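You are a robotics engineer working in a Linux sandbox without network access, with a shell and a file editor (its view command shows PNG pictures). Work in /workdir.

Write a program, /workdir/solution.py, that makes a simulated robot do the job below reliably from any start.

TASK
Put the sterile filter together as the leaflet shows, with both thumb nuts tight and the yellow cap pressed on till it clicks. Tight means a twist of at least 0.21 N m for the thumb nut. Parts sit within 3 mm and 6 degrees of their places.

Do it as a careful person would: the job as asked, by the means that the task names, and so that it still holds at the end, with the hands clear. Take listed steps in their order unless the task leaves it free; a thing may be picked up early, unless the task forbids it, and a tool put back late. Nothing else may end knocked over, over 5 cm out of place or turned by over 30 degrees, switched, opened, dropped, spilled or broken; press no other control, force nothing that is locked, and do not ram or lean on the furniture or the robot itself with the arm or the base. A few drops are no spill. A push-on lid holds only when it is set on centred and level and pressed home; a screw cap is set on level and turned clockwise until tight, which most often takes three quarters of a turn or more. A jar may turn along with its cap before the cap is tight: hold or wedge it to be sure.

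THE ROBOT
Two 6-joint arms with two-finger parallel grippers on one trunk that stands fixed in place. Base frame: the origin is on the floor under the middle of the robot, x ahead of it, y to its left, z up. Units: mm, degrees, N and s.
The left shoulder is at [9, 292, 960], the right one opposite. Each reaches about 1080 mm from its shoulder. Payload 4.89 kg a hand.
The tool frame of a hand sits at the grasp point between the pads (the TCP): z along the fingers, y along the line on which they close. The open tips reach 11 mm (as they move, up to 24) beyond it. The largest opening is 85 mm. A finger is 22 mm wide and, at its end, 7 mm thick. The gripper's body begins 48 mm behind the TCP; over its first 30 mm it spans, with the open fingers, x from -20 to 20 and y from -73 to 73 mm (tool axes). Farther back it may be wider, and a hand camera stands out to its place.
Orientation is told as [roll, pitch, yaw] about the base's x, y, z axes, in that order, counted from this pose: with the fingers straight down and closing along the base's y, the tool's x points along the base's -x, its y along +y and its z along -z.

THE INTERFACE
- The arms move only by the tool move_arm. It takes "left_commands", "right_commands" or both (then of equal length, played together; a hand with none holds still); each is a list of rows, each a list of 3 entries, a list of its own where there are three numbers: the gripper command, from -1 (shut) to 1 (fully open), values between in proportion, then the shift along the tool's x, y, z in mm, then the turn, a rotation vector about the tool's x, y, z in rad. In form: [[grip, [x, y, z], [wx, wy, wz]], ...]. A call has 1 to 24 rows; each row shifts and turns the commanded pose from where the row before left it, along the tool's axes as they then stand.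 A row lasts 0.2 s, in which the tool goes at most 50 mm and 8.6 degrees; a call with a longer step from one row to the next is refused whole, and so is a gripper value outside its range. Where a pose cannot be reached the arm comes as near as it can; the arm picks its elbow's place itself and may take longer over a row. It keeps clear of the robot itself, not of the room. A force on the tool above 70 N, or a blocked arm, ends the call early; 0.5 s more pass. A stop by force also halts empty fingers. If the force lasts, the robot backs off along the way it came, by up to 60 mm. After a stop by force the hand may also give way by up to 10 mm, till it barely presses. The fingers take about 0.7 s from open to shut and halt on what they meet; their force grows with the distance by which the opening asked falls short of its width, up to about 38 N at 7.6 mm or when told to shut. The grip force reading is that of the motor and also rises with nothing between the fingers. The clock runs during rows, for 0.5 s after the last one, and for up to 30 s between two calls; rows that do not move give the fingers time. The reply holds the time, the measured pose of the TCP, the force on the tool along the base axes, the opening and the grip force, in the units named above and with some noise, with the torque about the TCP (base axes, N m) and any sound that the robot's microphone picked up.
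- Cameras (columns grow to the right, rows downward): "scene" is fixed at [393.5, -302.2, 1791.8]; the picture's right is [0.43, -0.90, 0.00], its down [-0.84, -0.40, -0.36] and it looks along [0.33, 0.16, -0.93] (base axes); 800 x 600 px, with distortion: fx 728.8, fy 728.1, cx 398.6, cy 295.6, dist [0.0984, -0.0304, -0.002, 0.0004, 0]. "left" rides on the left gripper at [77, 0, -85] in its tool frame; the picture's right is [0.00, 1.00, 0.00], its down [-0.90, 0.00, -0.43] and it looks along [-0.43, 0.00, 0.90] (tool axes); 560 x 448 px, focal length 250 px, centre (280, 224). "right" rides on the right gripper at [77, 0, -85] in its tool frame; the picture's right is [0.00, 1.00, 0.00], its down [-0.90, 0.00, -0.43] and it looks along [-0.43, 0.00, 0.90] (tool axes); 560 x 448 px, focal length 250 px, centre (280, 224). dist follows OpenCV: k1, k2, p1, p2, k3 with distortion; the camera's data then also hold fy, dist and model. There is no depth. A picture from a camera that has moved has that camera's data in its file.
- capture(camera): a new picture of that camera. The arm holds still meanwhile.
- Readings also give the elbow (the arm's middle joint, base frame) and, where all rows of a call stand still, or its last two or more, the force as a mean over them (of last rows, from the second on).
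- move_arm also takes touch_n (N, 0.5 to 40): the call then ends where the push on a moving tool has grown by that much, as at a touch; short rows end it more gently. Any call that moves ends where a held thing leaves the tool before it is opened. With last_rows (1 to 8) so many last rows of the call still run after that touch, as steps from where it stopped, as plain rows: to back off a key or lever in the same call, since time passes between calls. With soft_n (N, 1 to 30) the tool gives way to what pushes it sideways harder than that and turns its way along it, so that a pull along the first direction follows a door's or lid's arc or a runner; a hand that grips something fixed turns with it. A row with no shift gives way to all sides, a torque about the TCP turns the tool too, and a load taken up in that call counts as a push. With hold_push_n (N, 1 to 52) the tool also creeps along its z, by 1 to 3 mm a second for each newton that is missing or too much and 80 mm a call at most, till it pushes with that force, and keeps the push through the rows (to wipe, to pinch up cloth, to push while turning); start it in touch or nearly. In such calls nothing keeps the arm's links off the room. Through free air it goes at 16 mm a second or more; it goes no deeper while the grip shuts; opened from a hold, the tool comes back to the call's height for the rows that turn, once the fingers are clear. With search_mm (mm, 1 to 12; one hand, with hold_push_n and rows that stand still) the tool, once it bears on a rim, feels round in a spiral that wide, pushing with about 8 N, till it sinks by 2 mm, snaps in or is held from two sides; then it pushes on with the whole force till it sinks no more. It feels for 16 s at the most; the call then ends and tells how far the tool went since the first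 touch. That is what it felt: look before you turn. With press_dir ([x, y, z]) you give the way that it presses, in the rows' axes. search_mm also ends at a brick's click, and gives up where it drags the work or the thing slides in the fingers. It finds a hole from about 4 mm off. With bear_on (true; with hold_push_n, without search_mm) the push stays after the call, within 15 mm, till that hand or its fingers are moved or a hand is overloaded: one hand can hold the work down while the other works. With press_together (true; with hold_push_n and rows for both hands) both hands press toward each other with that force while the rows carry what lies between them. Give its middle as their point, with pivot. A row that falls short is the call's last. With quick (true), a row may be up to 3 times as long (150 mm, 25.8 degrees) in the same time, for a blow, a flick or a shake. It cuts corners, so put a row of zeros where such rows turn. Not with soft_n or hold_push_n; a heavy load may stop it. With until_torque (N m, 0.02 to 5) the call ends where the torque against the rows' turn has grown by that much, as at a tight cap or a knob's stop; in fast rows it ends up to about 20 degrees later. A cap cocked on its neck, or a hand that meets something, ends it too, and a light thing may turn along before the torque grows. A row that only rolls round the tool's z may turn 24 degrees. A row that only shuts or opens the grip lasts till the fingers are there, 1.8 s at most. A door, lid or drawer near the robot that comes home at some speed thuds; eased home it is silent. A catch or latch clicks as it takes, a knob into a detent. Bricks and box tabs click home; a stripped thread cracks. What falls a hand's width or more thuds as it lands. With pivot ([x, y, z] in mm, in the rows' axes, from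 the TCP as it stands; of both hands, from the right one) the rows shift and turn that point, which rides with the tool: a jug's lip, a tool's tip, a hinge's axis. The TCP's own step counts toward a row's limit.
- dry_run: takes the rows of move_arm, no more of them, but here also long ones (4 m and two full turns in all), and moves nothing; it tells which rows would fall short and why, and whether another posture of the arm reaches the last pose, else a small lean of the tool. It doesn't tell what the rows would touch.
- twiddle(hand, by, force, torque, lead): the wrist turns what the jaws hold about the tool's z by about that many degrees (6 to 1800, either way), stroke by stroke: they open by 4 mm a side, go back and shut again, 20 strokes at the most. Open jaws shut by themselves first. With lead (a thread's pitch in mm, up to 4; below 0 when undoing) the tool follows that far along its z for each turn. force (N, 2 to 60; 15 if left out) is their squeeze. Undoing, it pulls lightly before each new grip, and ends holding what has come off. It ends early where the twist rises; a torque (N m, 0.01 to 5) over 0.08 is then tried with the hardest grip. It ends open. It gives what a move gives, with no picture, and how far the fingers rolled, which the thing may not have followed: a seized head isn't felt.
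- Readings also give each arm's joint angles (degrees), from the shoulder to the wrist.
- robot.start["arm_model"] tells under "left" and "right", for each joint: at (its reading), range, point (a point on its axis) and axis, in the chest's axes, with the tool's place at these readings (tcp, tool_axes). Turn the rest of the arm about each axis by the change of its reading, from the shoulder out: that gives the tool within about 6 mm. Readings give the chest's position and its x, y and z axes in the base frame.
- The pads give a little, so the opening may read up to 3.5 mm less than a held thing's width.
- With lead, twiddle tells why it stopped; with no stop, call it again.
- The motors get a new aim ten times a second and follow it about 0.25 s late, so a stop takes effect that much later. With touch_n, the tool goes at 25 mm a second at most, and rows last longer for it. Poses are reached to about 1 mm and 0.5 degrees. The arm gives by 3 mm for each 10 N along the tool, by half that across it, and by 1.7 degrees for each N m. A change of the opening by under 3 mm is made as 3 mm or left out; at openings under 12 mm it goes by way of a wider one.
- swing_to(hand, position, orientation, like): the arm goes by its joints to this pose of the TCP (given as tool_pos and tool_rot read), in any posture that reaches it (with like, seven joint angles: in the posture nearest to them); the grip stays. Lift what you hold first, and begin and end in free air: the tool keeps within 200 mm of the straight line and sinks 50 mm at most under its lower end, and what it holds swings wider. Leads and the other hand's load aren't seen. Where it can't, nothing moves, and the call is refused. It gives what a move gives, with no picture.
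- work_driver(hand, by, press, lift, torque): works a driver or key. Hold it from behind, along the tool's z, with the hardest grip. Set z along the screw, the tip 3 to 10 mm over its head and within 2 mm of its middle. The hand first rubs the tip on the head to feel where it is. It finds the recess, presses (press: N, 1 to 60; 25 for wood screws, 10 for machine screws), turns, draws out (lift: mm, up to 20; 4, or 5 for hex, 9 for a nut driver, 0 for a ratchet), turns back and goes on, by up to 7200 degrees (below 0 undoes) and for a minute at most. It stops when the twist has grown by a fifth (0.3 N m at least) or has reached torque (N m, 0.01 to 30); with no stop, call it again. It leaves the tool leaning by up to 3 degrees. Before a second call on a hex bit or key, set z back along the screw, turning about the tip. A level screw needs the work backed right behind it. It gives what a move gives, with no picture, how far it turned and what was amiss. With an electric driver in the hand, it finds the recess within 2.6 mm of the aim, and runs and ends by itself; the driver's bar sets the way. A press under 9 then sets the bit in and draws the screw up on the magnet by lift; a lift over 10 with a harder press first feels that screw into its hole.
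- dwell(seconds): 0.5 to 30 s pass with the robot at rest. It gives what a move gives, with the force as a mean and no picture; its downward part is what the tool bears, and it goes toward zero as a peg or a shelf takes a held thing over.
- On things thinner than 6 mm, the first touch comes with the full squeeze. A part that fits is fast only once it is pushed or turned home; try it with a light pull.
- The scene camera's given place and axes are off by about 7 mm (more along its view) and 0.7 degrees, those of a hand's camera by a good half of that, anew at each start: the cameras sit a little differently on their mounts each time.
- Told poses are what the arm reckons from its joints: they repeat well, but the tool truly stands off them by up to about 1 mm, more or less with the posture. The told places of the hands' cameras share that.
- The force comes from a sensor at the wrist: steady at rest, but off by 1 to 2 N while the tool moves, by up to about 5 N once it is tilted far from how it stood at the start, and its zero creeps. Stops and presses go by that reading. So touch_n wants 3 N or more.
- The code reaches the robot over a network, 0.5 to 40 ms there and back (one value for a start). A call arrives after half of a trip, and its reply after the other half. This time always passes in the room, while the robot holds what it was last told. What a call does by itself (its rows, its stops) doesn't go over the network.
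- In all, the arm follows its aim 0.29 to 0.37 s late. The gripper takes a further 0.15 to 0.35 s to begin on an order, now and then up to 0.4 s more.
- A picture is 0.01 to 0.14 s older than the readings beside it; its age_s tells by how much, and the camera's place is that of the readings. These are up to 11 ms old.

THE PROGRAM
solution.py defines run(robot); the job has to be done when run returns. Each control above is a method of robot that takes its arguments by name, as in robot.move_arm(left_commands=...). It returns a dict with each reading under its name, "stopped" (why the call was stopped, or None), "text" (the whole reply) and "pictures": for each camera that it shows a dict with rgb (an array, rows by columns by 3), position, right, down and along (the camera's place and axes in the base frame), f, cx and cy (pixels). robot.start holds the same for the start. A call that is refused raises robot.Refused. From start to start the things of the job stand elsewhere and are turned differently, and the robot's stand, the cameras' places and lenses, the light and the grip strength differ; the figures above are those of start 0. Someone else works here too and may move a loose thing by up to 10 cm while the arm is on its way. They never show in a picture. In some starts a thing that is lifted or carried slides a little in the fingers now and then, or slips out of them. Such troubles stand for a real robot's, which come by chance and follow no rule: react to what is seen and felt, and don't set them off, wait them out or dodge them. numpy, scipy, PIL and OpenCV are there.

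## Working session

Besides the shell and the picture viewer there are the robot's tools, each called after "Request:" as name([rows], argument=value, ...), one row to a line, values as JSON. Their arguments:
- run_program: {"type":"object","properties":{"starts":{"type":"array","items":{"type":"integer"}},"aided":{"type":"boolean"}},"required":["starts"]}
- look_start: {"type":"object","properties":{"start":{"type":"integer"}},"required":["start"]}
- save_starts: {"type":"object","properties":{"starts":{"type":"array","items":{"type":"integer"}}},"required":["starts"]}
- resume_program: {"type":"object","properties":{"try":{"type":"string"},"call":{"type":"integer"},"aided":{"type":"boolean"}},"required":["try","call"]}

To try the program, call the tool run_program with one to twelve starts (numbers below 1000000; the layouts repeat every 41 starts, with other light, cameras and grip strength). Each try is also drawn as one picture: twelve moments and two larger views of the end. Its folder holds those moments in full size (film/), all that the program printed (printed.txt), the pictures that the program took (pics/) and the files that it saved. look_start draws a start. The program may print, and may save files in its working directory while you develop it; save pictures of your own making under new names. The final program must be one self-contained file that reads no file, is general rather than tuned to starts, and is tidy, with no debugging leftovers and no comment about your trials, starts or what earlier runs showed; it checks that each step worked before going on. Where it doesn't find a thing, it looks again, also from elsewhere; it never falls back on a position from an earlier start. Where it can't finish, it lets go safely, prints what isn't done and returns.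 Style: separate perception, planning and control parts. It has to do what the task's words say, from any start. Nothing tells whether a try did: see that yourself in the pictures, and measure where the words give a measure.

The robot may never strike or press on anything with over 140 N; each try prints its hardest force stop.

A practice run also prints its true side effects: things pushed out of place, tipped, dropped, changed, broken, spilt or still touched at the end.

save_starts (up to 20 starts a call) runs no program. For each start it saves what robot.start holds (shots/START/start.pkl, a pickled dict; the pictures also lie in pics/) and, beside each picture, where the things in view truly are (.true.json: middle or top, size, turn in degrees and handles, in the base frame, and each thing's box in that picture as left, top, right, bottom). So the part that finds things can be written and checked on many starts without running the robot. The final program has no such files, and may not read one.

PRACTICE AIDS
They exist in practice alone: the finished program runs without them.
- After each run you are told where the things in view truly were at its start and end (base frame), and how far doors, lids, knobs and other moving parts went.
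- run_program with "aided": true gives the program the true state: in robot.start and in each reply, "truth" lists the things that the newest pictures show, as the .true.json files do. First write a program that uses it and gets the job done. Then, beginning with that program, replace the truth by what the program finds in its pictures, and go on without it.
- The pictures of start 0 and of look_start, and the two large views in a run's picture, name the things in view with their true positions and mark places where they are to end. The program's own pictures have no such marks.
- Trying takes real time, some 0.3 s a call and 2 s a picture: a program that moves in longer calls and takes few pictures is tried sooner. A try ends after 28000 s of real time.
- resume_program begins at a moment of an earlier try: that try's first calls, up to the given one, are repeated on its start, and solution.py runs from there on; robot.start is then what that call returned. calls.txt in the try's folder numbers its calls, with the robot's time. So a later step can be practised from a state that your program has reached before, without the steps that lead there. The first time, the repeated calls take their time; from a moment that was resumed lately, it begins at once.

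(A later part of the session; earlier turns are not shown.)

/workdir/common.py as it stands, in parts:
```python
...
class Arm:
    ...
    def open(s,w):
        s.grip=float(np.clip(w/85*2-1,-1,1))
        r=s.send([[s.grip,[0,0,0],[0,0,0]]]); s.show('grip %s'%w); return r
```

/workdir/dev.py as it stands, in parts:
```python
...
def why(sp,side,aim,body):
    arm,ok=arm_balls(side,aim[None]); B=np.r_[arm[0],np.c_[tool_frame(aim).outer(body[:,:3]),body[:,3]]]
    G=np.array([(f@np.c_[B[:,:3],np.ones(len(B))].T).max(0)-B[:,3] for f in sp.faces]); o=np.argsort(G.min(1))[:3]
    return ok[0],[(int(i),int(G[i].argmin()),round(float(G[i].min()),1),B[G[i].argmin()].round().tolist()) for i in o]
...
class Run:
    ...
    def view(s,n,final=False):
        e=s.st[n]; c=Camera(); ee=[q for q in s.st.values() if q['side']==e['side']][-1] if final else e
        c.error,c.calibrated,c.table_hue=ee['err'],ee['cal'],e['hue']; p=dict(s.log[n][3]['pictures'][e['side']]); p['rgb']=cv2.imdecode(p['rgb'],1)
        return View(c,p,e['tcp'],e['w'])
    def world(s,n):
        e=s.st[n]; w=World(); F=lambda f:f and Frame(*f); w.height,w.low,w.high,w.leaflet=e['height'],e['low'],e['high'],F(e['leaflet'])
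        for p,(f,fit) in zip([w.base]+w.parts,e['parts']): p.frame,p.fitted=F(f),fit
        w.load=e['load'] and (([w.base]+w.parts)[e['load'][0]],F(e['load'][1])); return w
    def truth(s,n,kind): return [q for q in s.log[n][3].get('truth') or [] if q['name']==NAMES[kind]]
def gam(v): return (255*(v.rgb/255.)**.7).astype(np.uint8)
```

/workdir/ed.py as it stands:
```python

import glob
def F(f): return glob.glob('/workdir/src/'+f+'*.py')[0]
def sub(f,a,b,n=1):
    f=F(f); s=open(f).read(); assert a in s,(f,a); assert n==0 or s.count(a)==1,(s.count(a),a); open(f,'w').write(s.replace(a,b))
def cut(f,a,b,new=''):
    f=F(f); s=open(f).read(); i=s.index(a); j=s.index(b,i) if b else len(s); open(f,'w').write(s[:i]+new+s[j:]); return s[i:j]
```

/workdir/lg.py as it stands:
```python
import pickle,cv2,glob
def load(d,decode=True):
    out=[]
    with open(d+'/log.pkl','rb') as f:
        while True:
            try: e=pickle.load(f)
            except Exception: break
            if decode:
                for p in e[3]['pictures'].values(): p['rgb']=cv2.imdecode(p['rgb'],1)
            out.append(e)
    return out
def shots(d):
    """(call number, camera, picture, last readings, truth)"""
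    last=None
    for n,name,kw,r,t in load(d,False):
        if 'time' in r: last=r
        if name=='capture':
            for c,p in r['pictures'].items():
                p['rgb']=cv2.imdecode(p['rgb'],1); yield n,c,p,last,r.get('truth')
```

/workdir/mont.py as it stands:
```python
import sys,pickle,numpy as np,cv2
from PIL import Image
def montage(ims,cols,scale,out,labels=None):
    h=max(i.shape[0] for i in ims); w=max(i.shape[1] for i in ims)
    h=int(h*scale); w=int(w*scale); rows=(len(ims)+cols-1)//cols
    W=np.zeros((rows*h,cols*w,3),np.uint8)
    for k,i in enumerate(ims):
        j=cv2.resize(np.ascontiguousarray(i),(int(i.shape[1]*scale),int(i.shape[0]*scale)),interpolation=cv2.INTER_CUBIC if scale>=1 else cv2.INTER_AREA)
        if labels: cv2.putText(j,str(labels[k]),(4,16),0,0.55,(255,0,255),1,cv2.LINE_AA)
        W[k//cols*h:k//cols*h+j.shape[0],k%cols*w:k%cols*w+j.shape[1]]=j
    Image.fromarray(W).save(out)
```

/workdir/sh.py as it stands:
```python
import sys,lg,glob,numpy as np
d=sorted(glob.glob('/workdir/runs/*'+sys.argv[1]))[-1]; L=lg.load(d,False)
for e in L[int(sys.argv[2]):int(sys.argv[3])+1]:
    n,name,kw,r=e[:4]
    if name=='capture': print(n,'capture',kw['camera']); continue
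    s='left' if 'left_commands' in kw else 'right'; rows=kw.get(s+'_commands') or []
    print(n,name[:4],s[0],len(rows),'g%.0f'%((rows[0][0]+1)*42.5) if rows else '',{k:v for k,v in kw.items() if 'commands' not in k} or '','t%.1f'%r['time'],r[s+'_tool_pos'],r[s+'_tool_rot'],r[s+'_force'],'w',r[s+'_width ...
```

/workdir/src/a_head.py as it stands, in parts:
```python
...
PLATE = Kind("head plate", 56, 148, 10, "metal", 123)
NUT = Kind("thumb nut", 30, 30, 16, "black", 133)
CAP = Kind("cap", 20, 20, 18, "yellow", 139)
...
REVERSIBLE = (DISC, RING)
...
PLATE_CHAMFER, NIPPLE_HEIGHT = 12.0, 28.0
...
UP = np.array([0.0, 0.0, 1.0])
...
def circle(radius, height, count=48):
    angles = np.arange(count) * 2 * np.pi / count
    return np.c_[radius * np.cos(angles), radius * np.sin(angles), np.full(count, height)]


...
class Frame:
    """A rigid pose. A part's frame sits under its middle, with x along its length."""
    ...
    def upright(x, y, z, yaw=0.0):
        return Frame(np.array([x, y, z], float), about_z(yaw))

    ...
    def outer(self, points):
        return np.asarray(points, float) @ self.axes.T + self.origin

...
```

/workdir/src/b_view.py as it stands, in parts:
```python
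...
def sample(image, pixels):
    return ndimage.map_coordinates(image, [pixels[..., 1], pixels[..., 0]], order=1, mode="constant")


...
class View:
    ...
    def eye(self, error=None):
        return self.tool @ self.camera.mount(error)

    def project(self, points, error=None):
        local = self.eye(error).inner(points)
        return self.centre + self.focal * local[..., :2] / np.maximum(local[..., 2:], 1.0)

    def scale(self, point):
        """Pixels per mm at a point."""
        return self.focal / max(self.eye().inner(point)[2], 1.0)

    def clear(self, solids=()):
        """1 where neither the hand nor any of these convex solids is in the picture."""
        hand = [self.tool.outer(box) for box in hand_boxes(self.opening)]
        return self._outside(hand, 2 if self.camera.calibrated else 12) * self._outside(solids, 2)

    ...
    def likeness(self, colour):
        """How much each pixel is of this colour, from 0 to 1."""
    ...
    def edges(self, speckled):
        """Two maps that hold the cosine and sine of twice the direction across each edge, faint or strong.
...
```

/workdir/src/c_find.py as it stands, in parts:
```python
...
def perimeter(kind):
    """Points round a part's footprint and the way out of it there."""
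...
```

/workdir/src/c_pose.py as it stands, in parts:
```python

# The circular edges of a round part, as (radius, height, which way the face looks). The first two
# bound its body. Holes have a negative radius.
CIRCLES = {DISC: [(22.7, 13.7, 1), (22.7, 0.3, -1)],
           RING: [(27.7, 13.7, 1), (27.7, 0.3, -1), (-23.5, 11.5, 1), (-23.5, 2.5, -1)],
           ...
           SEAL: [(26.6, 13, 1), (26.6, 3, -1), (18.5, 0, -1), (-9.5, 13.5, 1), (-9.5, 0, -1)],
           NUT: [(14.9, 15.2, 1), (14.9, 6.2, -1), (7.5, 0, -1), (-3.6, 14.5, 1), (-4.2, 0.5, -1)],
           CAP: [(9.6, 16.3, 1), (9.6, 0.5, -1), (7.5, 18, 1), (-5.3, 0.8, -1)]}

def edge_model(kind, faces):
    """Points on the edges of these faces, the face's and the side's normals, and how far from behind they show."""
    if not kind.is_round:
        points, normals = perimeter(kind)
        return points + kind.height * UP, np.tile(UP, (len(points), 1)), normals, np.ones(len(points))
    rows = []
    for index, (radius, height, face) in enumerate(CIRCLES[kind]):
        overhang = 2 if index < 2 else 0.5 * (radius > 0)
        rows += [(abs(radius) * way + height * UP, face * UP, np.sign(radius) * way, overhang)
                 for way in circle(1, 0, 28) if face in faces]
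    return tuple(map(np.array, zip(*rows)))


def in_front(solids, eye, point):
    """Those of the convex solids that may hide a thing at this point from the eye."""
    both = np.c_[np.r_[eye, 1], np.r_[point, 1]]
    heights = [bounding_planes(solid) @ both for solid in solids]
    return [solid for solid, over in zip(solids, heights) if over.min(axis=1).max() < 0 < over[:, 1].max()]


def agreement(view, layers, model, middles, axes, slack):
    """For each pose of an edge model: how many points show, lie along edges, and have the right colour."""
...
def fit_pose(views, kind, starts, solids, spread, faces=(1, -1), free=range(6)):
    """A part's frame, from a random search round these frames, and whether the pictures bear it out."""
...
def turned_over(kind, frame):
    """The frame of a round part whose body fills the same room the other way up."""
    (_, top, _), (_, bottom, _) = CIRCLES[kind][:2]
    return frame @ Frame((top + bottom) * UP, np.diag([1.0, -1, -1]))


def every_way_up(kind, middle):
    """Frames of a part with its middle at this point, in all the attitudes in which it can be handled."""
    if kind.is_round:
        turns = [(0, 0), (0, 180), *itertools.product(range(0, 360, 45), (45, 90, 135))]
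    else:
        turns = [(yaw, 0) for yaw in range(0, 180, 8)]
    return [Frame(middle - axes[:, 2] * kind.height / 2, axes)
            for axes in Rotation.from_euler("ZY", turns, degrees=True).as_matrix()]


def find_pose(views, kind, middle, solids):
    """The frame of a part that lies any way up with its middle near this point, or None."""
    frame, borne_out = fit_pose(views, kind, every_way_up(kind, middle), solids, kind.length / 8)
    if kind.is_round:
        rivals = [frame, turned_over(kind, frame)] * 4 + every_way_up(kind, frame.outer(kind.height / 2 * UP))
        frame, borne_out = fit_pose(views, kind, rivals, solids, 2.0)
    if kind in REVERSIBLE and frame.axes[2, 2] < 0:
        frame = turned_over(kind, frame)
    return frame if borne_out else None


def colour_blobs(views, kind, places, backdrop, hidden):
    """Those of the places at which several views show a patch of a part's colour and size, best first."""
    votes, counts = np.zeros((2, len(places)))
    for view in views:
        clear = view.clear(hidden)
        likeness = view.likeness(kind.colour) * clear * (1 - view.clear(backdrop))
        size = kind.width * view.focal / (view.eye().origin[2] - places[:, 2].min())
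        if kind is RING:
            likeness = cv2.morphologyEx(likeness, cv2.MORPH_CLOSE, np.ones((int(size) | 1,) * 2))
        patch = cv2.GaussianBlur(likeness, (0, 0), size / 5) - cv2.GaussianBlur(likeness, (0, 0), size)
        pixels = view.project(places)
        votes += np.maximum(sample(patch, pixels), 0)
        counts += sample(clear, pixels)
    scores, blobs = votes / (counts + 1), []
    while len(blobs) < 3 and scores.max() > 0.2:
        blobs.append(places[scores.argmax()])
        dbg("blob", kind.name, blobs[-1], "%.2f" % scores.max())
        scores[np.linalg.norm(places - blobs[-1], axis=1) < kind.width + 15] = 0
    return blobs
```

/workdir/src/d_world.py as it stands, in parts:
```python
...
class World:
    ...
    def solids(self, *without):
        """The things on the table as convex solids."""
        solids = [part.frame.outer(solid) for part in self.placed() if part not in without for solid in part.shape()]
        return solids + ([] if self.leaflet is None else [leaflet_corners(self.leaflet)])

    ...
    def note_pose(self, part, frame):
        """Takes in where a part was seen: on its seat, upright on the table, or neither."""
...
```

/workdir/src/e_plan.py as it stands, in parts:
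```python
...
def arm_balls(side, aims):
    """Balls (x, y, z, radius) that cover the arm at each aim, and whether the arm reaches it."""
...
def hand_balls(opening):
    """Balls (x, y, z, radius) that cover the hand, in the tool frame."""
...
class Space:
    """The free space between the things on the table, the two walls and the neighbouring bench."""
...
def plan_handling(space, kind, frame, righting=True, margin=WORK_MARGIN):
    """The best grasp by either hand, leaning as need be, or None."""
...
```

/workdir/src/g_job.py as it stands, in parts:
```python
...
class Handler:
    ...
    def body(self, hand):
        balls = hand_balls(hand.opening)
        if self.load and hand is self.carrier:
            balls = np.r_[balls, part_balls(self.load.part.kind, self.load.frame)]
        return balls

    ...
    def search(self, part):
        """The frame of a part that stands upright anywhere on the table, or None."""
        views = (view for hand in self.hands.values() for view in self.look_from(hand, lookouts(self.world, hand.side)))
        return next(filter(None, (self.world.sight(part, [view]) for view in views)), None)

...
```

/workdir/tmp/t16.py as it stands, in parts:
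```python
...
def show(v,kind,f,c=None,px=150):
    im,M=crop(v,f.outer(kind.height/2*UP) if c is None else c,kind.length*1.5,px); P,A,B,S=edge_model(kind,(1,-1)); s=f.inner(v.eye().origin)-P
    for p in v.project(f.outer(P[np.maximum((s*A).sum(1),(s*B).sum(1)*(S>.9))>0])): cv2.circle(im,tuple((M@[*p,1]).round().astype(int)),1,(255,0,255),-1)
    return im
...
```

```bash
cd /workdir && python3 sh.py 028_start184 805 1200 | grep touch_n | cut -c1-150; export OMP_NUM_THREADS=1 OPENBLAS_NUM_THREADS=1; cat > tmp/t35.py <<'E'
exec(open('/workdir/dev.py').read())
R=Run('028_start184'); print(R.log[809][3]['text']); w=R.world(806); cap=w.parts[7]
f=Frame(np.array([878.56,-219.82,747.78+9]),np.diag([1.,-1,-1])); w.note_pose(cap,f); sp=Space(w,cap)
print(w.leaflet.origin,w.leaflet.yaw)
for m in (2.5,-1,-6):
    for r in (True,False):
        g=plan_handling(sp,CAP,cap.frame,r,m); print(m,r,g and (g.side,g.aim,g.before,g.opening,g.merit))
for a in ([866.1,-242,779.3,59.7,-45.2],[872,-232,768,60,-45]): print(why(sp,'right',np.array(a,float),hand_balls(28)))
print(arm_balls('right',np.array([[866.1,-242,779.3,59.7,-45.2]]))[0].round())
E
python3 tmp/t35.py
```

```text
809 move r 12 g28 {'touch_n': 7} t1773.1 [866.1, -242.0, 779.3] [0.2, -45.2, 59.7] [-2.1, 0.4, 2.6] w 27.9 0.1 row 11 (right hand): the force on the t
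848 move r 12 g28 {'touch_n': 7} t1846.0 [866.8, -241.1, 779.1] [-0.1, -45.4, 60.0] [-1.0, 1.5, 5.1] w 28.3 0.2 row 11 (right hand): the force on the 
887 move r 12 g28 {'touch_n': 7} t1918.8 [865.7, -241.9, 779.5] [-0.2, -45.1, 60.1] [-2.0, 0.5, 2.9] w 28.3 0.1 row 11 (right hand): the force on the 
926 move r 12 g28 {'touch_n': 7} t1991.3 [864.5, -239.7, 779.4] [0.2, -44.9, 55.0] [-1.5, 0.6, 3.7] w 28.3 0.6 row 11 (right hand): the force on the t
965 move r 12 g28 {'touch_n': 7} t2064.4 [866.0, -241.9, 779.1] [0.2, -45.2, 59.7] [-2.0, 0.3, 3.8] w 28.3 0.4 row 11 (right hand): the force on the t
1004 move r 12 g28 {'touch_n': 7} t2137.7 [867.1, -240.9, 779.1] [0.1, -45.1, 60.1] [-2.2, -0.2, 4.2] w 28.3 0.2 row 11 (right hand): the force on the
1043 move r 12 g28 {'touch_n': 7} t2212.2 [866.2, -241.0, 779.4] [-0.2, -44.8, 59.9] [-2.3, 0.4, 5.6] w 27.9 0.5 row 11 (right hand): the force on the
1081 move r 12 g28 {'touch_n': 7} t2284.4 [866.8, -241.9, 779.5] [-0.1, -45.2, 60.3] [-2.4, -0.8, 3.7] w 27.6 0.0 row 11 (right hand): the force on th
1120 move r 12 g28 {'touch_n': 7} t2357.8 [866.6, -241.0, 779.4] [-0.1, -44.9, 60.2] [-0.9, 1.1, 5.7] w 28.3 0.1 row 11 (right hand): the force on the
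1159 move r 12 g28 {'touch_n': 7} t2431.8 [866.5, -241.8, 779.3] [0.2, -45.0, 59.8] [-2.0, 0.1, 3.6] w 27.9 0.3 row 11 (right hand): the force on the 
1198 move r 12 g28 {'touch_n': 7} t2505.6 [865.9, -241.2, 779.2] [0.3, -45.3, 59.8] [-1.9, 0.6, 4.4] w 27.6 0.6 row 11 (right hand): the force on the 
time: 1773.1
left_tool_pos: [449.7, 330.0, 1069.1]
left_tool_rot: [0.2, -0.1, -0.1]
left_force: [-0.2, 1.5, -0.2]
left_torque: [-0.18, -0.05, -0.02]
left_width: 85.2
left_grasp_force: 0.0
left_joint angles: [-6.5, -15.1, 0.0, 113.8, 98.9, 90.1, -6.5]
left_elbow: [-49.0, 400.9, 1370.2]
right_tool_pos: [866.1, -242.0, 779.3]
right_tool_rot: [0.2, -45.2, 59.7]
right_force: [-2.1, 0.4, 2.6]
right_torque: [-0.19, -0.07, -0.18]
right_width: 27.9
right_grasp_force: 0.1
right_joint angles: [-8.4, 55.1, 0.0, 82.2, 157.7, 48.7, -60.4]
right_elbow: [406.0, -464.1, 1202.8]
right joints allow a turn about the tool's z of: [230.0, -110.0]
chest position: [0.1, -0.1, 959.9]
chest axes: [[1.0, 0.0, 0.0], [0.0, 1.0, 0.0], [0.0, 0.0, 1.0]]
stopped in row 11 (right hand): the force on the tool changed by as much as was asked; the commanded pose now lies on the row's line, as far along as the tool got
noted cap [ -60.09  -68.66 -157.08] 0.0 -0.1 False True
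[ 900.   -120.    738.86] 2.0
2.5 True None
2.5 False None
-1 True None
-1 False None
-6 True ('right', array([ 872.17, -230.89,  765.87,   60.  ,  -45.  ]), array([ 851.66, -266.41,  806.88,   60.  ,  -45.  ]), 28, np.float64(7.591423502274415))
-6 False ('right', array([ 878.56, -219.82,  764.94,   30.  ,    0.  ]), array([ 878.56, -219.82,  822.94,   30.  ,    0.  ]), 38, np.float64(15.24974032088694))
(np.True_, [(6, 15, 3.3, [855.0, -226.0, 760.0, 4.0]), (7, 22, 6.0, [831.0, -241.0, 804.0, 15.0]), (15, 25, 20.6, [800.0, -271.0, 837.0, 22.0])])
(np.True_, [(6, 19, -2.9, [856.0, -218.0, 757.0, 7.0]), (7, 24, 1.8, [817.0, -251.0, 812.0, 21.0]), (19, 27, 11.5, [897.0, -224.0, 759.0, 4.0])])
[[[ 425. -334. 1203.   72.]
  [ 405. -471. 1203.   68.]
  [ 665. -524.  915.   41.]
  [ 677. -445.  915.   45.]
  [ 673. -375.  909.   45.]
  [ 729. -383.  930.   45.]
  [ 439. -469. 1167.   50.]
  [ 472. -473. 1131.   50.]
  [ 504. -478. 1095.   50.]
  [ 537. -483. 1059.   50.]
  [ 570. -488. 1023.   50.]
  [ 603. -493.  987.   50.]
  [ 636. -497.  951.   50.]]]
```

```bash
cd /workdir && for f in $(grep -l "take base" runs/02*/dbg.txt); do echo $f; grep -A3 "take base" $f | cut -c1-150 | head -4; done; cat tmp/t20.py
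```

```text
runs/021_start12/dbg.txt
#41 take base right [ 896.41 -160.09  781.73  -45.      0.  ] 80.0 [ 896.41 -160.09] [ 896.51 -160.16]
#44 gripped right [ 896.51 -160.16  781.73  -45.      0.  ] 0.0 61.9 32.3 [ 0.16  0.11 42.11]
#51 filter [ 889.68 -183.79] 87.25 1.00 0.73 [0.13 0.09 0.1 ]
#55 take support disc left [924.23  69.92 765.49   0.    -6.  ] 64 [925.84  69.92] [925.6   70.31]
runs/022_start94/dbg.txt
#53 take base right [ 895.18 -161.36  782.01  -45.      0.  ] 80.0 [ 895.18 -161.36] [ 895.39 -161.41]
#58 gripped right [ 895.39 -161.41  782.01  -45.      0.  ] 0.0 62.0 27.7 [-0.15 -0.37 41.73]
#65 filter [ 874.13 -165.13] 89.12 1.00 0.75 [0.13 0.1  0.11]
#69 take support disc left [923.18  68.26 765.77   0.    -6.  ] 64 [924.79  68.26] [924.83  68.54]
runs/023_start104/dbg.txt
#53 take base right [ 890.58 -157.15  781.32  -40.      0.  ] 80.0 [ 890.58 -157.15] [ 890.28 -157.09]
#58 gripped right [ 890.28 -157.09  781.32  -40.      0.  ] 0.0 62.0 33.1
#65 filter [ 834.66 -167.  ] 8.35 1.00 0.74 [0.13 0.09 0.1 ]
#69 take support disc right [923.22  26.97 764.83  20.   -18.  ] 64 [927.69  28.6 ] [927.5   27.48]
runs/023_start107/dbg.txt
#51 take base right [ 901.66 -113.88  781.65   45.     -3.  ] 80.0 [ 902.1  -113.43] [ 902.4  -113.33]
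#54 gripped right [ 901.95 -113.77  781.65   45.     -3.  ] 0.0 61.9 20.9
#61 filter [ 866.59 -142.68] 85.66 0.99 0.63 [0.14 0.09 0.1 ]
#64 take base right [ 866.59 -142.68  781.66   40.      0.  ] 80.0 [ 866.59 -142.68] [ 866.57 -142.5 ]
runs/023_start94/dbg.txt
#53 take base right [ 895.12 -161.32  781.84  -45.      0.  ] 80.0 [ 895.12 -161.32] [ 895.35 -161.43]
#58 gripped right [ 895.35 -161.43  781.84  -45.      0.  ] 0.0 62.0 28.5
#65 filter [ 874.09 -165.02] 88.70 1.00 0.74 [0.13 0.1  0.11]
#69 take support disc left [922.96  67.63 765.6    0.    -6.  ] 64 [924.57  67.63] [924.57  68.5 ]
runs/025_start135/dbg.txt
#54 take base right [ 895.45 -160.6   779.31  -45.      0.  ] 80.0 [ 895.45 -160.6 ] [ 895.15 -160.97]
#59 gripped right [ 895.15 -160.97  779.31  -45.      0.  ] 0.0 61.9 21.9
#66 filter [ 874.8  -164.24] 89.49 1.00 0.73 [0.13 0.09 0.1 ]
#70 take support disc left [923.95  69.19 763.07   0.    -6.  ] 64 [925.55  69.19] [926.13  70.94]
runs/026_start145/dbg.txt
#53 take base right [ 890.79 -156.91  781.17  -40.      0.  ] 80.0 [ 890.79 -156.91] [ 890.69 -156.86]
#59 gripped right [ 890.69 -156.86  781.17  -40.      0.  ] 0.0 61.9 29.2
#66 filter [ 835.06 -165.25] 8.39 0.98 0.73 [0.14 0.1  0.11]
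#70 take support disc right [923.14  27.12 764.68  20.   -18.  ] 64 [927.61  28.74] [927.7   27.76]
runs/026_start148/dbg.txt
#51 take base right [ 902.69 -113.16  782.4    45.     -3.  ] 80.0 [ 903.13 -112.71] [ 903.21 -112.82]
#58 gripped right [ 902.76 -113.27  782.4    45.     -3.  ] 0.0 61.9 18.4
#65 filter [ 870.98 -138.61] 83.28 0.99 0.61 [0.16 0.09 0.11]
#68 take base right [ 870.98 -138.61  782.41  -50.      0.  ] 80.0 [ 870.98 -138.61] [ 871.08 -138.4 ]
runs/028_start186/dbg.txt
#54 take base right [ 890.88 -157.01  781.9   -40.      0.  ] 80.0 [ 890.88 -157.01] [ 891.23 -156.76]
#58 gripped right [ 891.23 -156.76  781.9   -40.      0.  ] 0.0 61.9 33.8
#65 filter [ 833.91 -164.34] 7.22 1.00 0.74 [0.13 0.09 0.1 ]
#69 take support disc right [923.53  26.83 765.41  20.   -18.  ] 64 [928.    28.46] [927.51  27.83]
exec(open('/workdir/dev.py').read())
import time
from multiprocessing import Pool
W=[n for n in list(pickle.load(open('/workdir/tmp/worlds.pkl','rb')))[:30] if studs_in_reach(world_n(n).base.frame,6)]
def one(seed):
    rng=np.random.default_rng(seed); w=world_n(W[rng.integers(len(W))]); k=[0,1,2,3,5,6,7,7][rng.integers(8)]
    for p in w.parts[:k]: p.frame,p.fitted=w.seat(p),True
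    p=w.parts[k]; sp=Space(w,p); lean=[90,90,180][rng.integers(3)] if k>1 else 90; onbase=k>4 and rng.random()<.3
    while True:
        A=Rotation.from_euler('ZY',[rng.uniform(0,360),lean],degrees=True).as_matrix(); c=w.base.frame.origin+np.r_[rng.normal(0,130,2),0]; f=Frame(c,A); f.origin[2]+=w.height+14.01*onbase-lowest_point(p.kind,f); B=part_balls(p.kind,f)
        if sp.gap(B).min()>0 and (B[:,:2]>w.low).all() and (B[:,:2]<w.high).all() and (depth_outside(BASE,w.base.frame.inner(c))<0)==onbase and w.leaflet.inner(c)[0]<20: break
    p.frame=f; out='%s %d %s gap%.0f'%(p.kind.name[-4:],lean,'base' if onbase else c[:2].round(),sp.gap(B).min()); t=time.time()
    for i in range(5):
        g=plan_fetch(sp,p.kind,p.frame)
        if g is None: return out+' NOGRASP'
        f=tool_frame(g.aim).inverse()@p.frame; body=np.r_[hand_balls(g.hold.width),part_balls(p.kind,f)]
        try:
            Space(w).route(g.side,PARKED[g.side],g.before,hand_balls(g.opening))
            th=plan_set_down(w,p,g,f,0); trip=g.side,plan_lift(sp,g.side,g.aim,body),shifted(th.aim,18*UP),body; r=sp.low_route(*trip); hi=r is None; r=r or sp.route(*trip)
        except Trouble as e: return out+' FAIL '+str(e)
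        p.frame=tool_frame(th.aim)@f; out+=' | %s w%d y%d p%d t%d d%d%s'%(g.side[0],g.hold.width,g.aim[3],g.aim[4],g.tip_by,np.linalg.norm((th.aim-g.aim)[:2]),' HIGH'*hi)
        if p.frame.axes[2,2]>.9: break
    return out+' %.0fs'%(time.time()-t)
for r in Pool(2).imap(one,range(int(sys.argv[1]),int(sys.argv[2]))): print(r)
```

```bash
cd /workdir && export OMP_NUM_THREADS=1 OPENBLAS_NUM_THREADS=1; python3 - <<'E'
exec(open('dev.py').read())
ims=[]
for d,n,p in (('027_start168',632,[787,-279,762]),('027_start170',505,[666,-240,753]),('028_start187',440,[703,-513,754]),('028_start177',493,[777,-191,892])):
    R=Run(d); ns=[m for m in R.ns if m<=n][-5:]
    for m in ns:
        v=R.view(m); c=v.project(np.array(p,float)).round(); ims.append(cv2.getRectSubPix(gam(v),(260,260),tuple(map(float,c))))
montage(ims,5,1.3,'/workdir/tmp/m.png')
E
```

```text
(no output)
```

View /workdir/tmp/m.png

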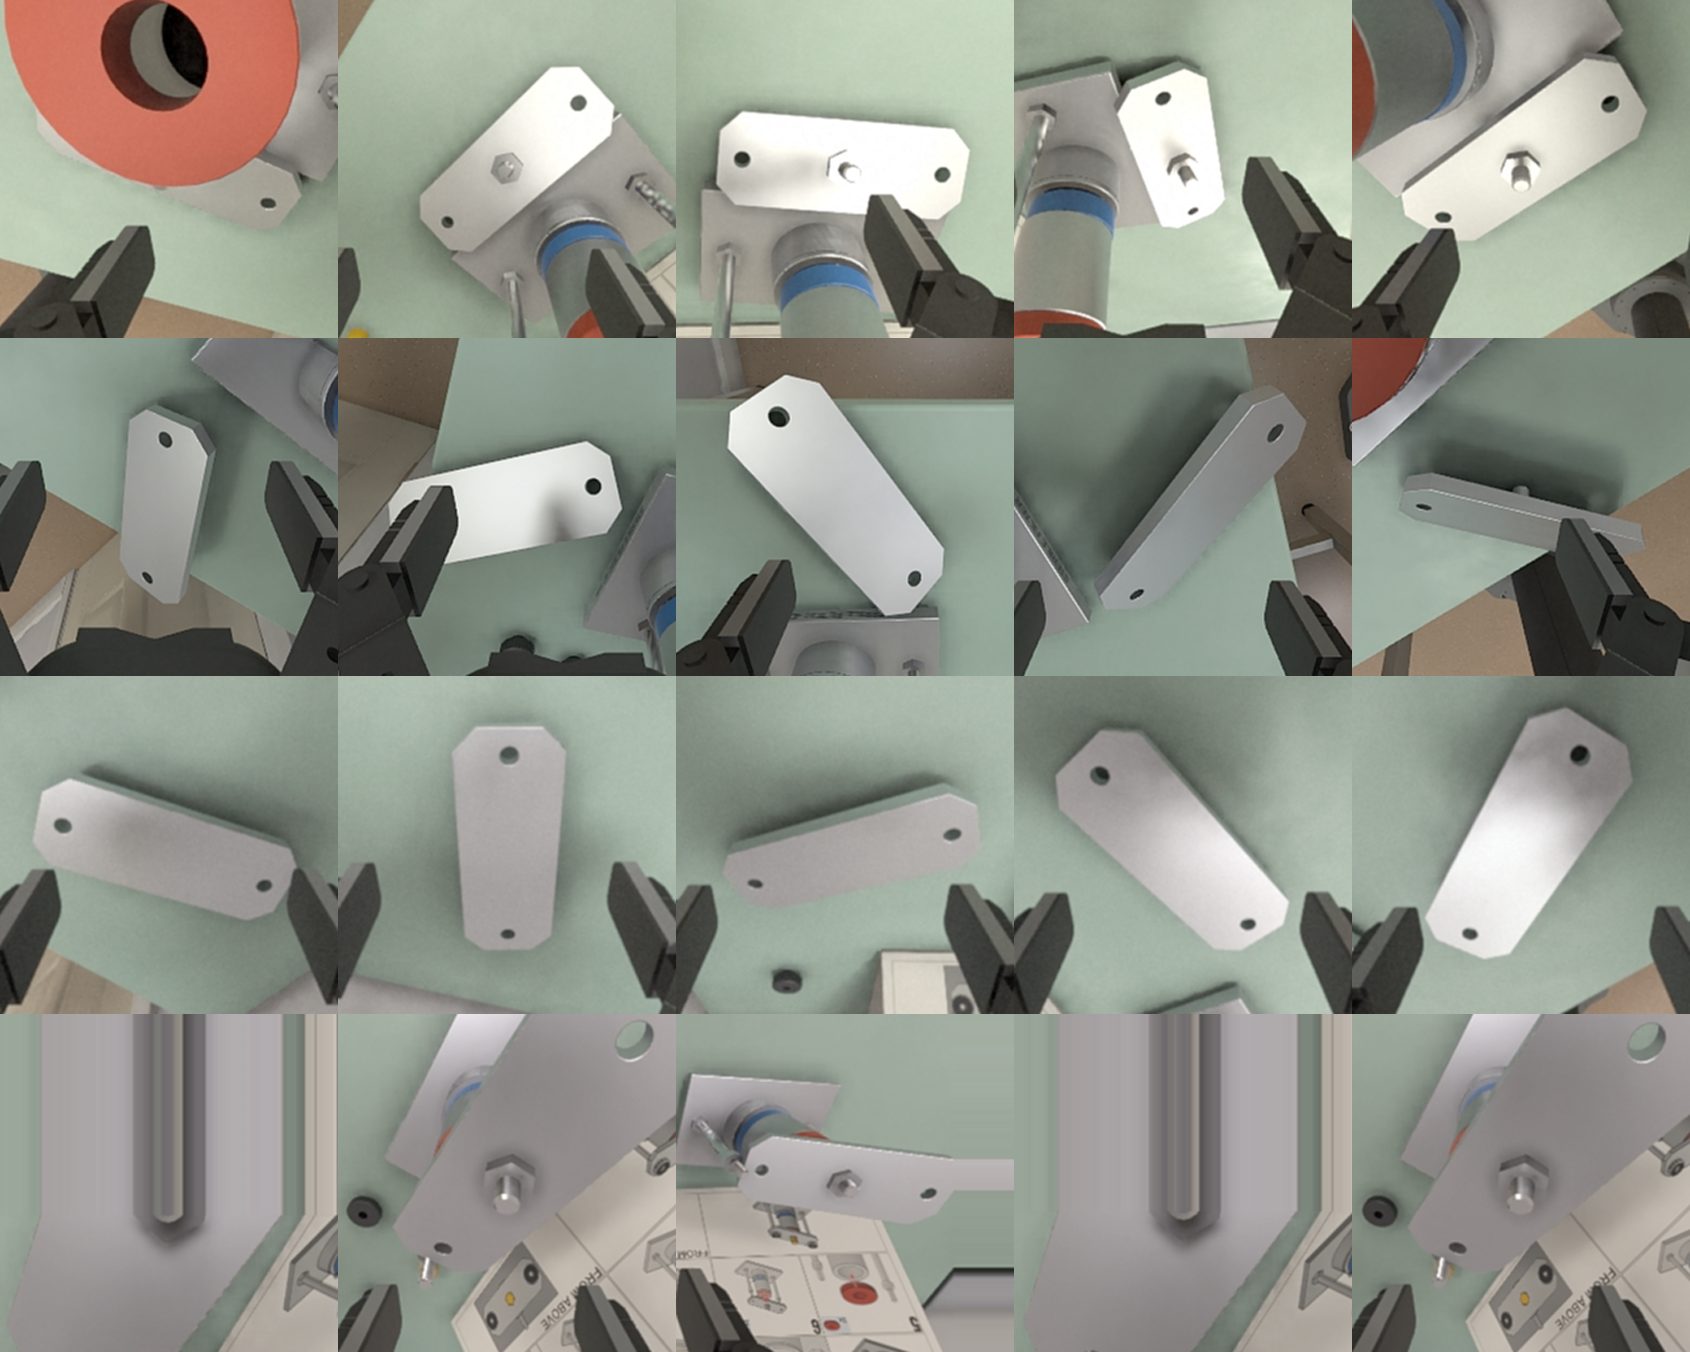

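```bash
cd /workdir && export OMP_NUM_THREADS=1 OPENBLAS_NUM_THREADS=1; python3 - <<'E'
from ed import *
# ---- perception
sub('c_pose','''# The circular edges of a round part, as (radius, height, which way the face looks). The first two
# bound its body. Holes have a negative radius.
CIRCLES = {''','''# The edges that run round a part, as (radius, height, which way the face looks). The first two
# bound its body. Holes have a negative radius, and an outline that is not round has none.
CIRCLES = {''')
sub('c_pose','''           NUT: [(14.9''','''           PLATE: [(None, 10, 1), (None, 0, -1), (9, 16, 1), (4.5, NIPPLE_HEIGHT, 1)],
           NUT: [(14.9''')
cut('c_pose','def edge_model(','def in_front(','''def edge_model(kind, faces=(1, -1)):
    """Points on the edges of these faces, the face's and the side's normals, and how far from behind they show."""
    rows = []
    for index, (radius, height, face) in enumerate(CIRCLES[kind]):
        points, ways = (circle(abs(radius), 0, 28), circle(np.sign(radius), 0, 28)) if radius else perimeter(kind)
        overhang = 0 if not kind.is_round else 2 if index < 2 else 0.5 * (radius > 0)
        rows += [(point + height * UP, face * UP, way, overhang) for point, way in zip(points, ways) if face in faces]
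    return tuple(map(np.array, zip(*rows)))


''')
sub('c_pose','The frame of a round part whose body','The frame of a part whose body')
cut('c_pose','def every_way_up(','def colour_blobs','''def every_way_up(kind, middle):
    """Frames of a part with its middle at this point, in all the attitudes in which it may rest."""
    if kind.is_round:
        turns = [(0, 0), (0, 180), *itertools.product(range(0, 360, 45), (45, 90, 135))]
    else:
        turns = [*itertools.product(range(0, 180, 10), (0, 180)), *itertools.product(range(0, 360, 30), (90,))]
    return [Frame(middle - axes[:, 2] * kind.height / 2, axes)
            for axes in Rotation.from_euler("ZY", turns, degrees=True).as_matrix()]


def find_pose(views, kind, middle, solids):
    """The frame of a part that lies any way up with its middle near this point, or None."""
    frame, _ = fit_pose(views, kind, every_way_up(kind, middle), solids, kind.length / 8)
    rivals = [frame, turned_over(kind, frame)] * 4 + every_way_up(kind, frame.outer(kind.height / 2 * UP))
    frame, borne_out = fit_pose(views, kind, rivals, solids, 2.0)
    if kind in REVERSIBLE and frame.axes[2, 2] < 0:
        frame = turned_over(kind, frame)
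    return frame if borne_out else None


''')
E
cat > tmp/t36.py <<'E'
exec(open('/workdir/dev.py').read())
import time
for d,n,p in (('027_start168',632,[787,-279,762]),('027_start168',657,None),('027_start170',505,[696,-204,748]),('027_start170',562,[640,-248,753]),('028_start187',440,[688,-472,764]),('028_start187',461,[720,-556,757])):
    R=Run(d); ns=[m for m in R.ns if m<=n][-5:]; q=[q for m in ns for q in R.truth(m,PLATE)][-1]; t=time.time()
    f=find_pose([R.view(m) for m in ns],PLATE,np.array(p or q['centre'],float),R.world(n).solids()); print(q['centre'],q['tilt'],f and np.degrees(np.arccos(f.axes[2,2])),time.time()-t,'\n')
E
python3 tmp/t36.py
```

```text
pose head plate 5 [ 789.39 -278.74  752.86] [ 0.3  -0.03 -0.95] 0.96 1.00 True
pose head plate 5 [ 789.4  -278.7   752.82] [ 0.3  -0.03 -0.95] 0.96 1.00 True
[787.0, -279.0, 762.0] 17 162.22802981503773 13.822922229766846 

pose head plate 5 [ 745.25 -274.82  744.19] [-0.  0.  1.] 0.70 1.00 True
pose head plate 5 [ 745.26 -274.85  744.25] [-0.  0.  1.] 0.70 1.00 True
[745.0, -275.0, 754.0] 0 0.15890504208397024 12.82317304611206 

pose head plate 5 [ 662.57 -234.76  759.1 ] [ 0.34 -0.5  -0.8 ] 0.91 0.98 True
pose head plate 5 [ 662.56 -234.74  759.13] [ 0.34 -0.5  -0.8 ] 0.91 0.98 True
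[666.0, -240.0, 753.0] 143 142.93916889755866 12.686276912689209 

pose head plate 5 [ 662.57 -234.72  759.11] [ 0.34 -0.5  -0.8 ] 0.91 0.98 True
pose head plate 5 [ 662.45 -234.81  759.09] [ 0.34 -0.49 -0.8 ] 0.92 0.99 True
[666.0, -240.0, 753.0] 143 143.2937902698621 12.505672216415405 

pose head plate 5 [ 703.36 -512.17  762.54] [ 0. -0. -1.] 0.85 1.00 True
pose head plate 5 [ 703.38 -512.19  762.53] [ 0. -0. -1.] 0.85 1.00 True
[703.0, -513.0, 754.0] 180 179.80853481077207 13.072831392288208 

pose head plate 5 [ 704.57 -515.21  762.44] [-0. -0. -1.] 0.86 1.00 True
pose head plate 5 [ 704.55 -515.22  762.47] [-0. -0. -1.] 0.86 1.00 True
[704.0, -516.0, 754.0] 180 179.86359308639962 15.279248476028442 
```

```bash
cd /workdir && export OMP_NUM_THREADS=1 OPENBLAS_NUM_THREADS=1; cat > tmp/t37.py <<'E'
exec(open('/workdir/dev.py').read())
import re
dbg=lambda *a:None
sets=[]
keep=CIRCLES[PLATE]; CIRCLES[PLATE]=keep[:2]
for d,n,p in (('027_start168',632,[787,-279,762]),('027_start168',657,[745,-275,745]),('027_start170',505,[662,-234,758]),('028_start187',440,[703,-512,764])):
    R=Run(d); ns=[m for m in R.ns if m<=n][-5:]; V=[R.view(m) for m in ns]; S=R.world(n).solids()
    f,_=fit_pose(V,PLATE,[Frame.upright(*p,y) for y in range(0,180,10)],S,10); sets.append((d,V,f,S))
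for d in sorted(glob.glob('/workdir/runs/026*')):
    m=re.search(r'#(\d+) take head plate right',open(d+'/dbg.txt').read()); n=int(m[1]); R=Run(d); w=R.world(n); V=[R.view(n)]; S=w.solids(w.plate)
    V+=[v for v in (R.view(q,True) for q in R.ns if q<n) if v.scale(w.plate.frame.origin)>1.1 and sample(v.clear(in_front(S,v.eye().origin,w.plate.frame.origin+5*UP)),v.project(w.plate.frame.outer(circle(25,10)))).min()>.99][:4]
    f,ok=fit_pose(V,PLATE,[w.plate.frame]*4,S,3)
    if ok: sets.append((d[-12:],V,f,S))
def share(V,f,S,r,z,L):
    m=(circle(r,z,28),np.tile(UP,(28,1)),circle(1,0,28),np.zeros(28))
    s=sum(agreement(v,l,m,f.origin[None],f.axes[None],0.15) for v,l in zip(V,L)); return s[1,0]/s[0,0]
rs=np.arange(3,11,.5); zs=np.arange(10,31,1.)
T=[]
for d,V,f,S in sets:
    L=[np.dstack([v.edges(False),v.likeness('metal'),v.clear(in_front(S,v.eye().origin,f.origin+5*UP))]) for v in V]
    T.append([[share(V,f,S,r,z,L) for r in rs] for z in zs])
T=np.array(T); up=np.delete(T,[2,3],0); print(rs); 
for z,row in zip(zs,up.mean(0)): print(z,row)
pickle.dump((T,rs,zs,[(s[0],len(s[1])) for s in sets]),open('/workdir/tmp/nip.pkl','wb'))
E
python3 tmp/t37.py
```

```text
[ 3.   3.5  4.   4.5  5.   5.5  6.   6.5  7.   7.5  8.   8.5  9.   9.5 10.  10.5]
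10.0 [0.02 0.04 0.05 0.07 0.07 0.08 0.09 0.09 0.09 0.09 0.09 0.12 0.16 0.22 0.26 0.28]
11.0 [0.06 0.07 0.08 0.08 0.09 0.09 0.1  0.1  0.1  0.1  0.09 0.1  0.13 0.19 0.26 0.31]
12.0 [0.11 0.12 0.11 0.11 0.1  0.1  0.1  0.11 0.11 0.11 0.11 0.11 0.12 0.17 0.24 0.31]
13.0 [0.14 0.16 0.16 0.15 0.13 0.11 0.1  0.1  0.1  0.11 0.13 0.13 0.14 0.17 0.23 0.29]
14.0 [0.13 0.18 0.2  0.2  0.17 0.13 0.1  0.08 0.08 0.1  0.12 0.15 0.18 0.2  0.24 0.29]
15.0 [0.08 0.15 0.21 0.24 0.22 0.17 0.11 0.07 0.06 0.07 0.1  0.15 0.21 0.26 0.29 0.3 ]
16.0 [0.03 0.09 0.16 0.22 0.25 0.21 0.14 0.08 0.06 0.05 0.08 0.13 0.22 0.3  0.34 0.34]
17.0 [0.01 0.03 0.08 0.15 0.22 0.23 0.18 0.11 0.07 0.06 0.07 0.13 0.22 0.31 0.36 0.36]
18.0 [-0.    0.    0.03  0.08  0.15  0.2   0.19  0.15  0.11  0.09  0.1   0.15  0.23  0.3   0.34  0.34]
19.0 [-0.01 -0.01  0.01  0.04  0.1   0.14  0.16  0.15  0.14  0.14  0.15  0.19  0.24  0.28  0.3   0.3 ]
20.0 [-0.01 -0.01 -0.    0.03  0.07  0.11  0.12  0.14  0.15  0.17  0.2   0.23  0.25  0.26  0.26  0.26]
21.0 [ 0.   -0.01  0.    0.03  0.06  0.09  0.11  0.13  0.16  0.19  0.22  0.25  0.25  0.25  0.23  0.22]
22.0 [0.04 0.03 0.02 0.04 0.06 0.09 0.11 0.13 0.17 0.2  0.23 0.24 0.24 0.22 0.2  0.19]
23.0 [0.08 0.07 0.06 0.06 0.08 0.1  0.12 0.15 0.18 0.2  0.22 0.22 0.21 0.19 0.18 0.17]
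24.0 [0.11 0.11 0.1  0.1  0.12 0.14 0.15 0.17 0.18 0.19 0.2  0.19 0.17 0.16 0.15 0.14]
25.0 [0.11 0.15 0.17 0.18 0.19 0.2  0.19 0.18 0.16 0.16 0.15 0.14 0.14 0.13 0.13 0.13]
26.0 [0.11 0.17 0.23 0.27 0.29 0.27 0.22 0.16 0.13 0.11 0.1  0.1  0.11 0.12 0.12 0.11]
27.0 [0.15 0.2  0.26 0.33 0.36 0.32 0.22 0.14 0.09 0.07 0.07 0.07 0.09 0.1  0.1  0.1 ]
28.0 [0.22 0.29 0.31 0.32 0.33 0.3  0.22 0.14 0.08 0.05 0.05 0.06 0.07 0.08 0.08 0.08]
29.0 [0.29 0.34 0.32 0.27 0.24 0.22 0.19 0.14 0.1  0.06 0.04 0.04 0.05 0.05 0.06 0.06]
30.0 [0.28 0.3  0.27 0.22 0.18 0.16 0.14 0.13 0.11 0.08 0.05 0.04 0.04 0.03 0.03 0.04]
```

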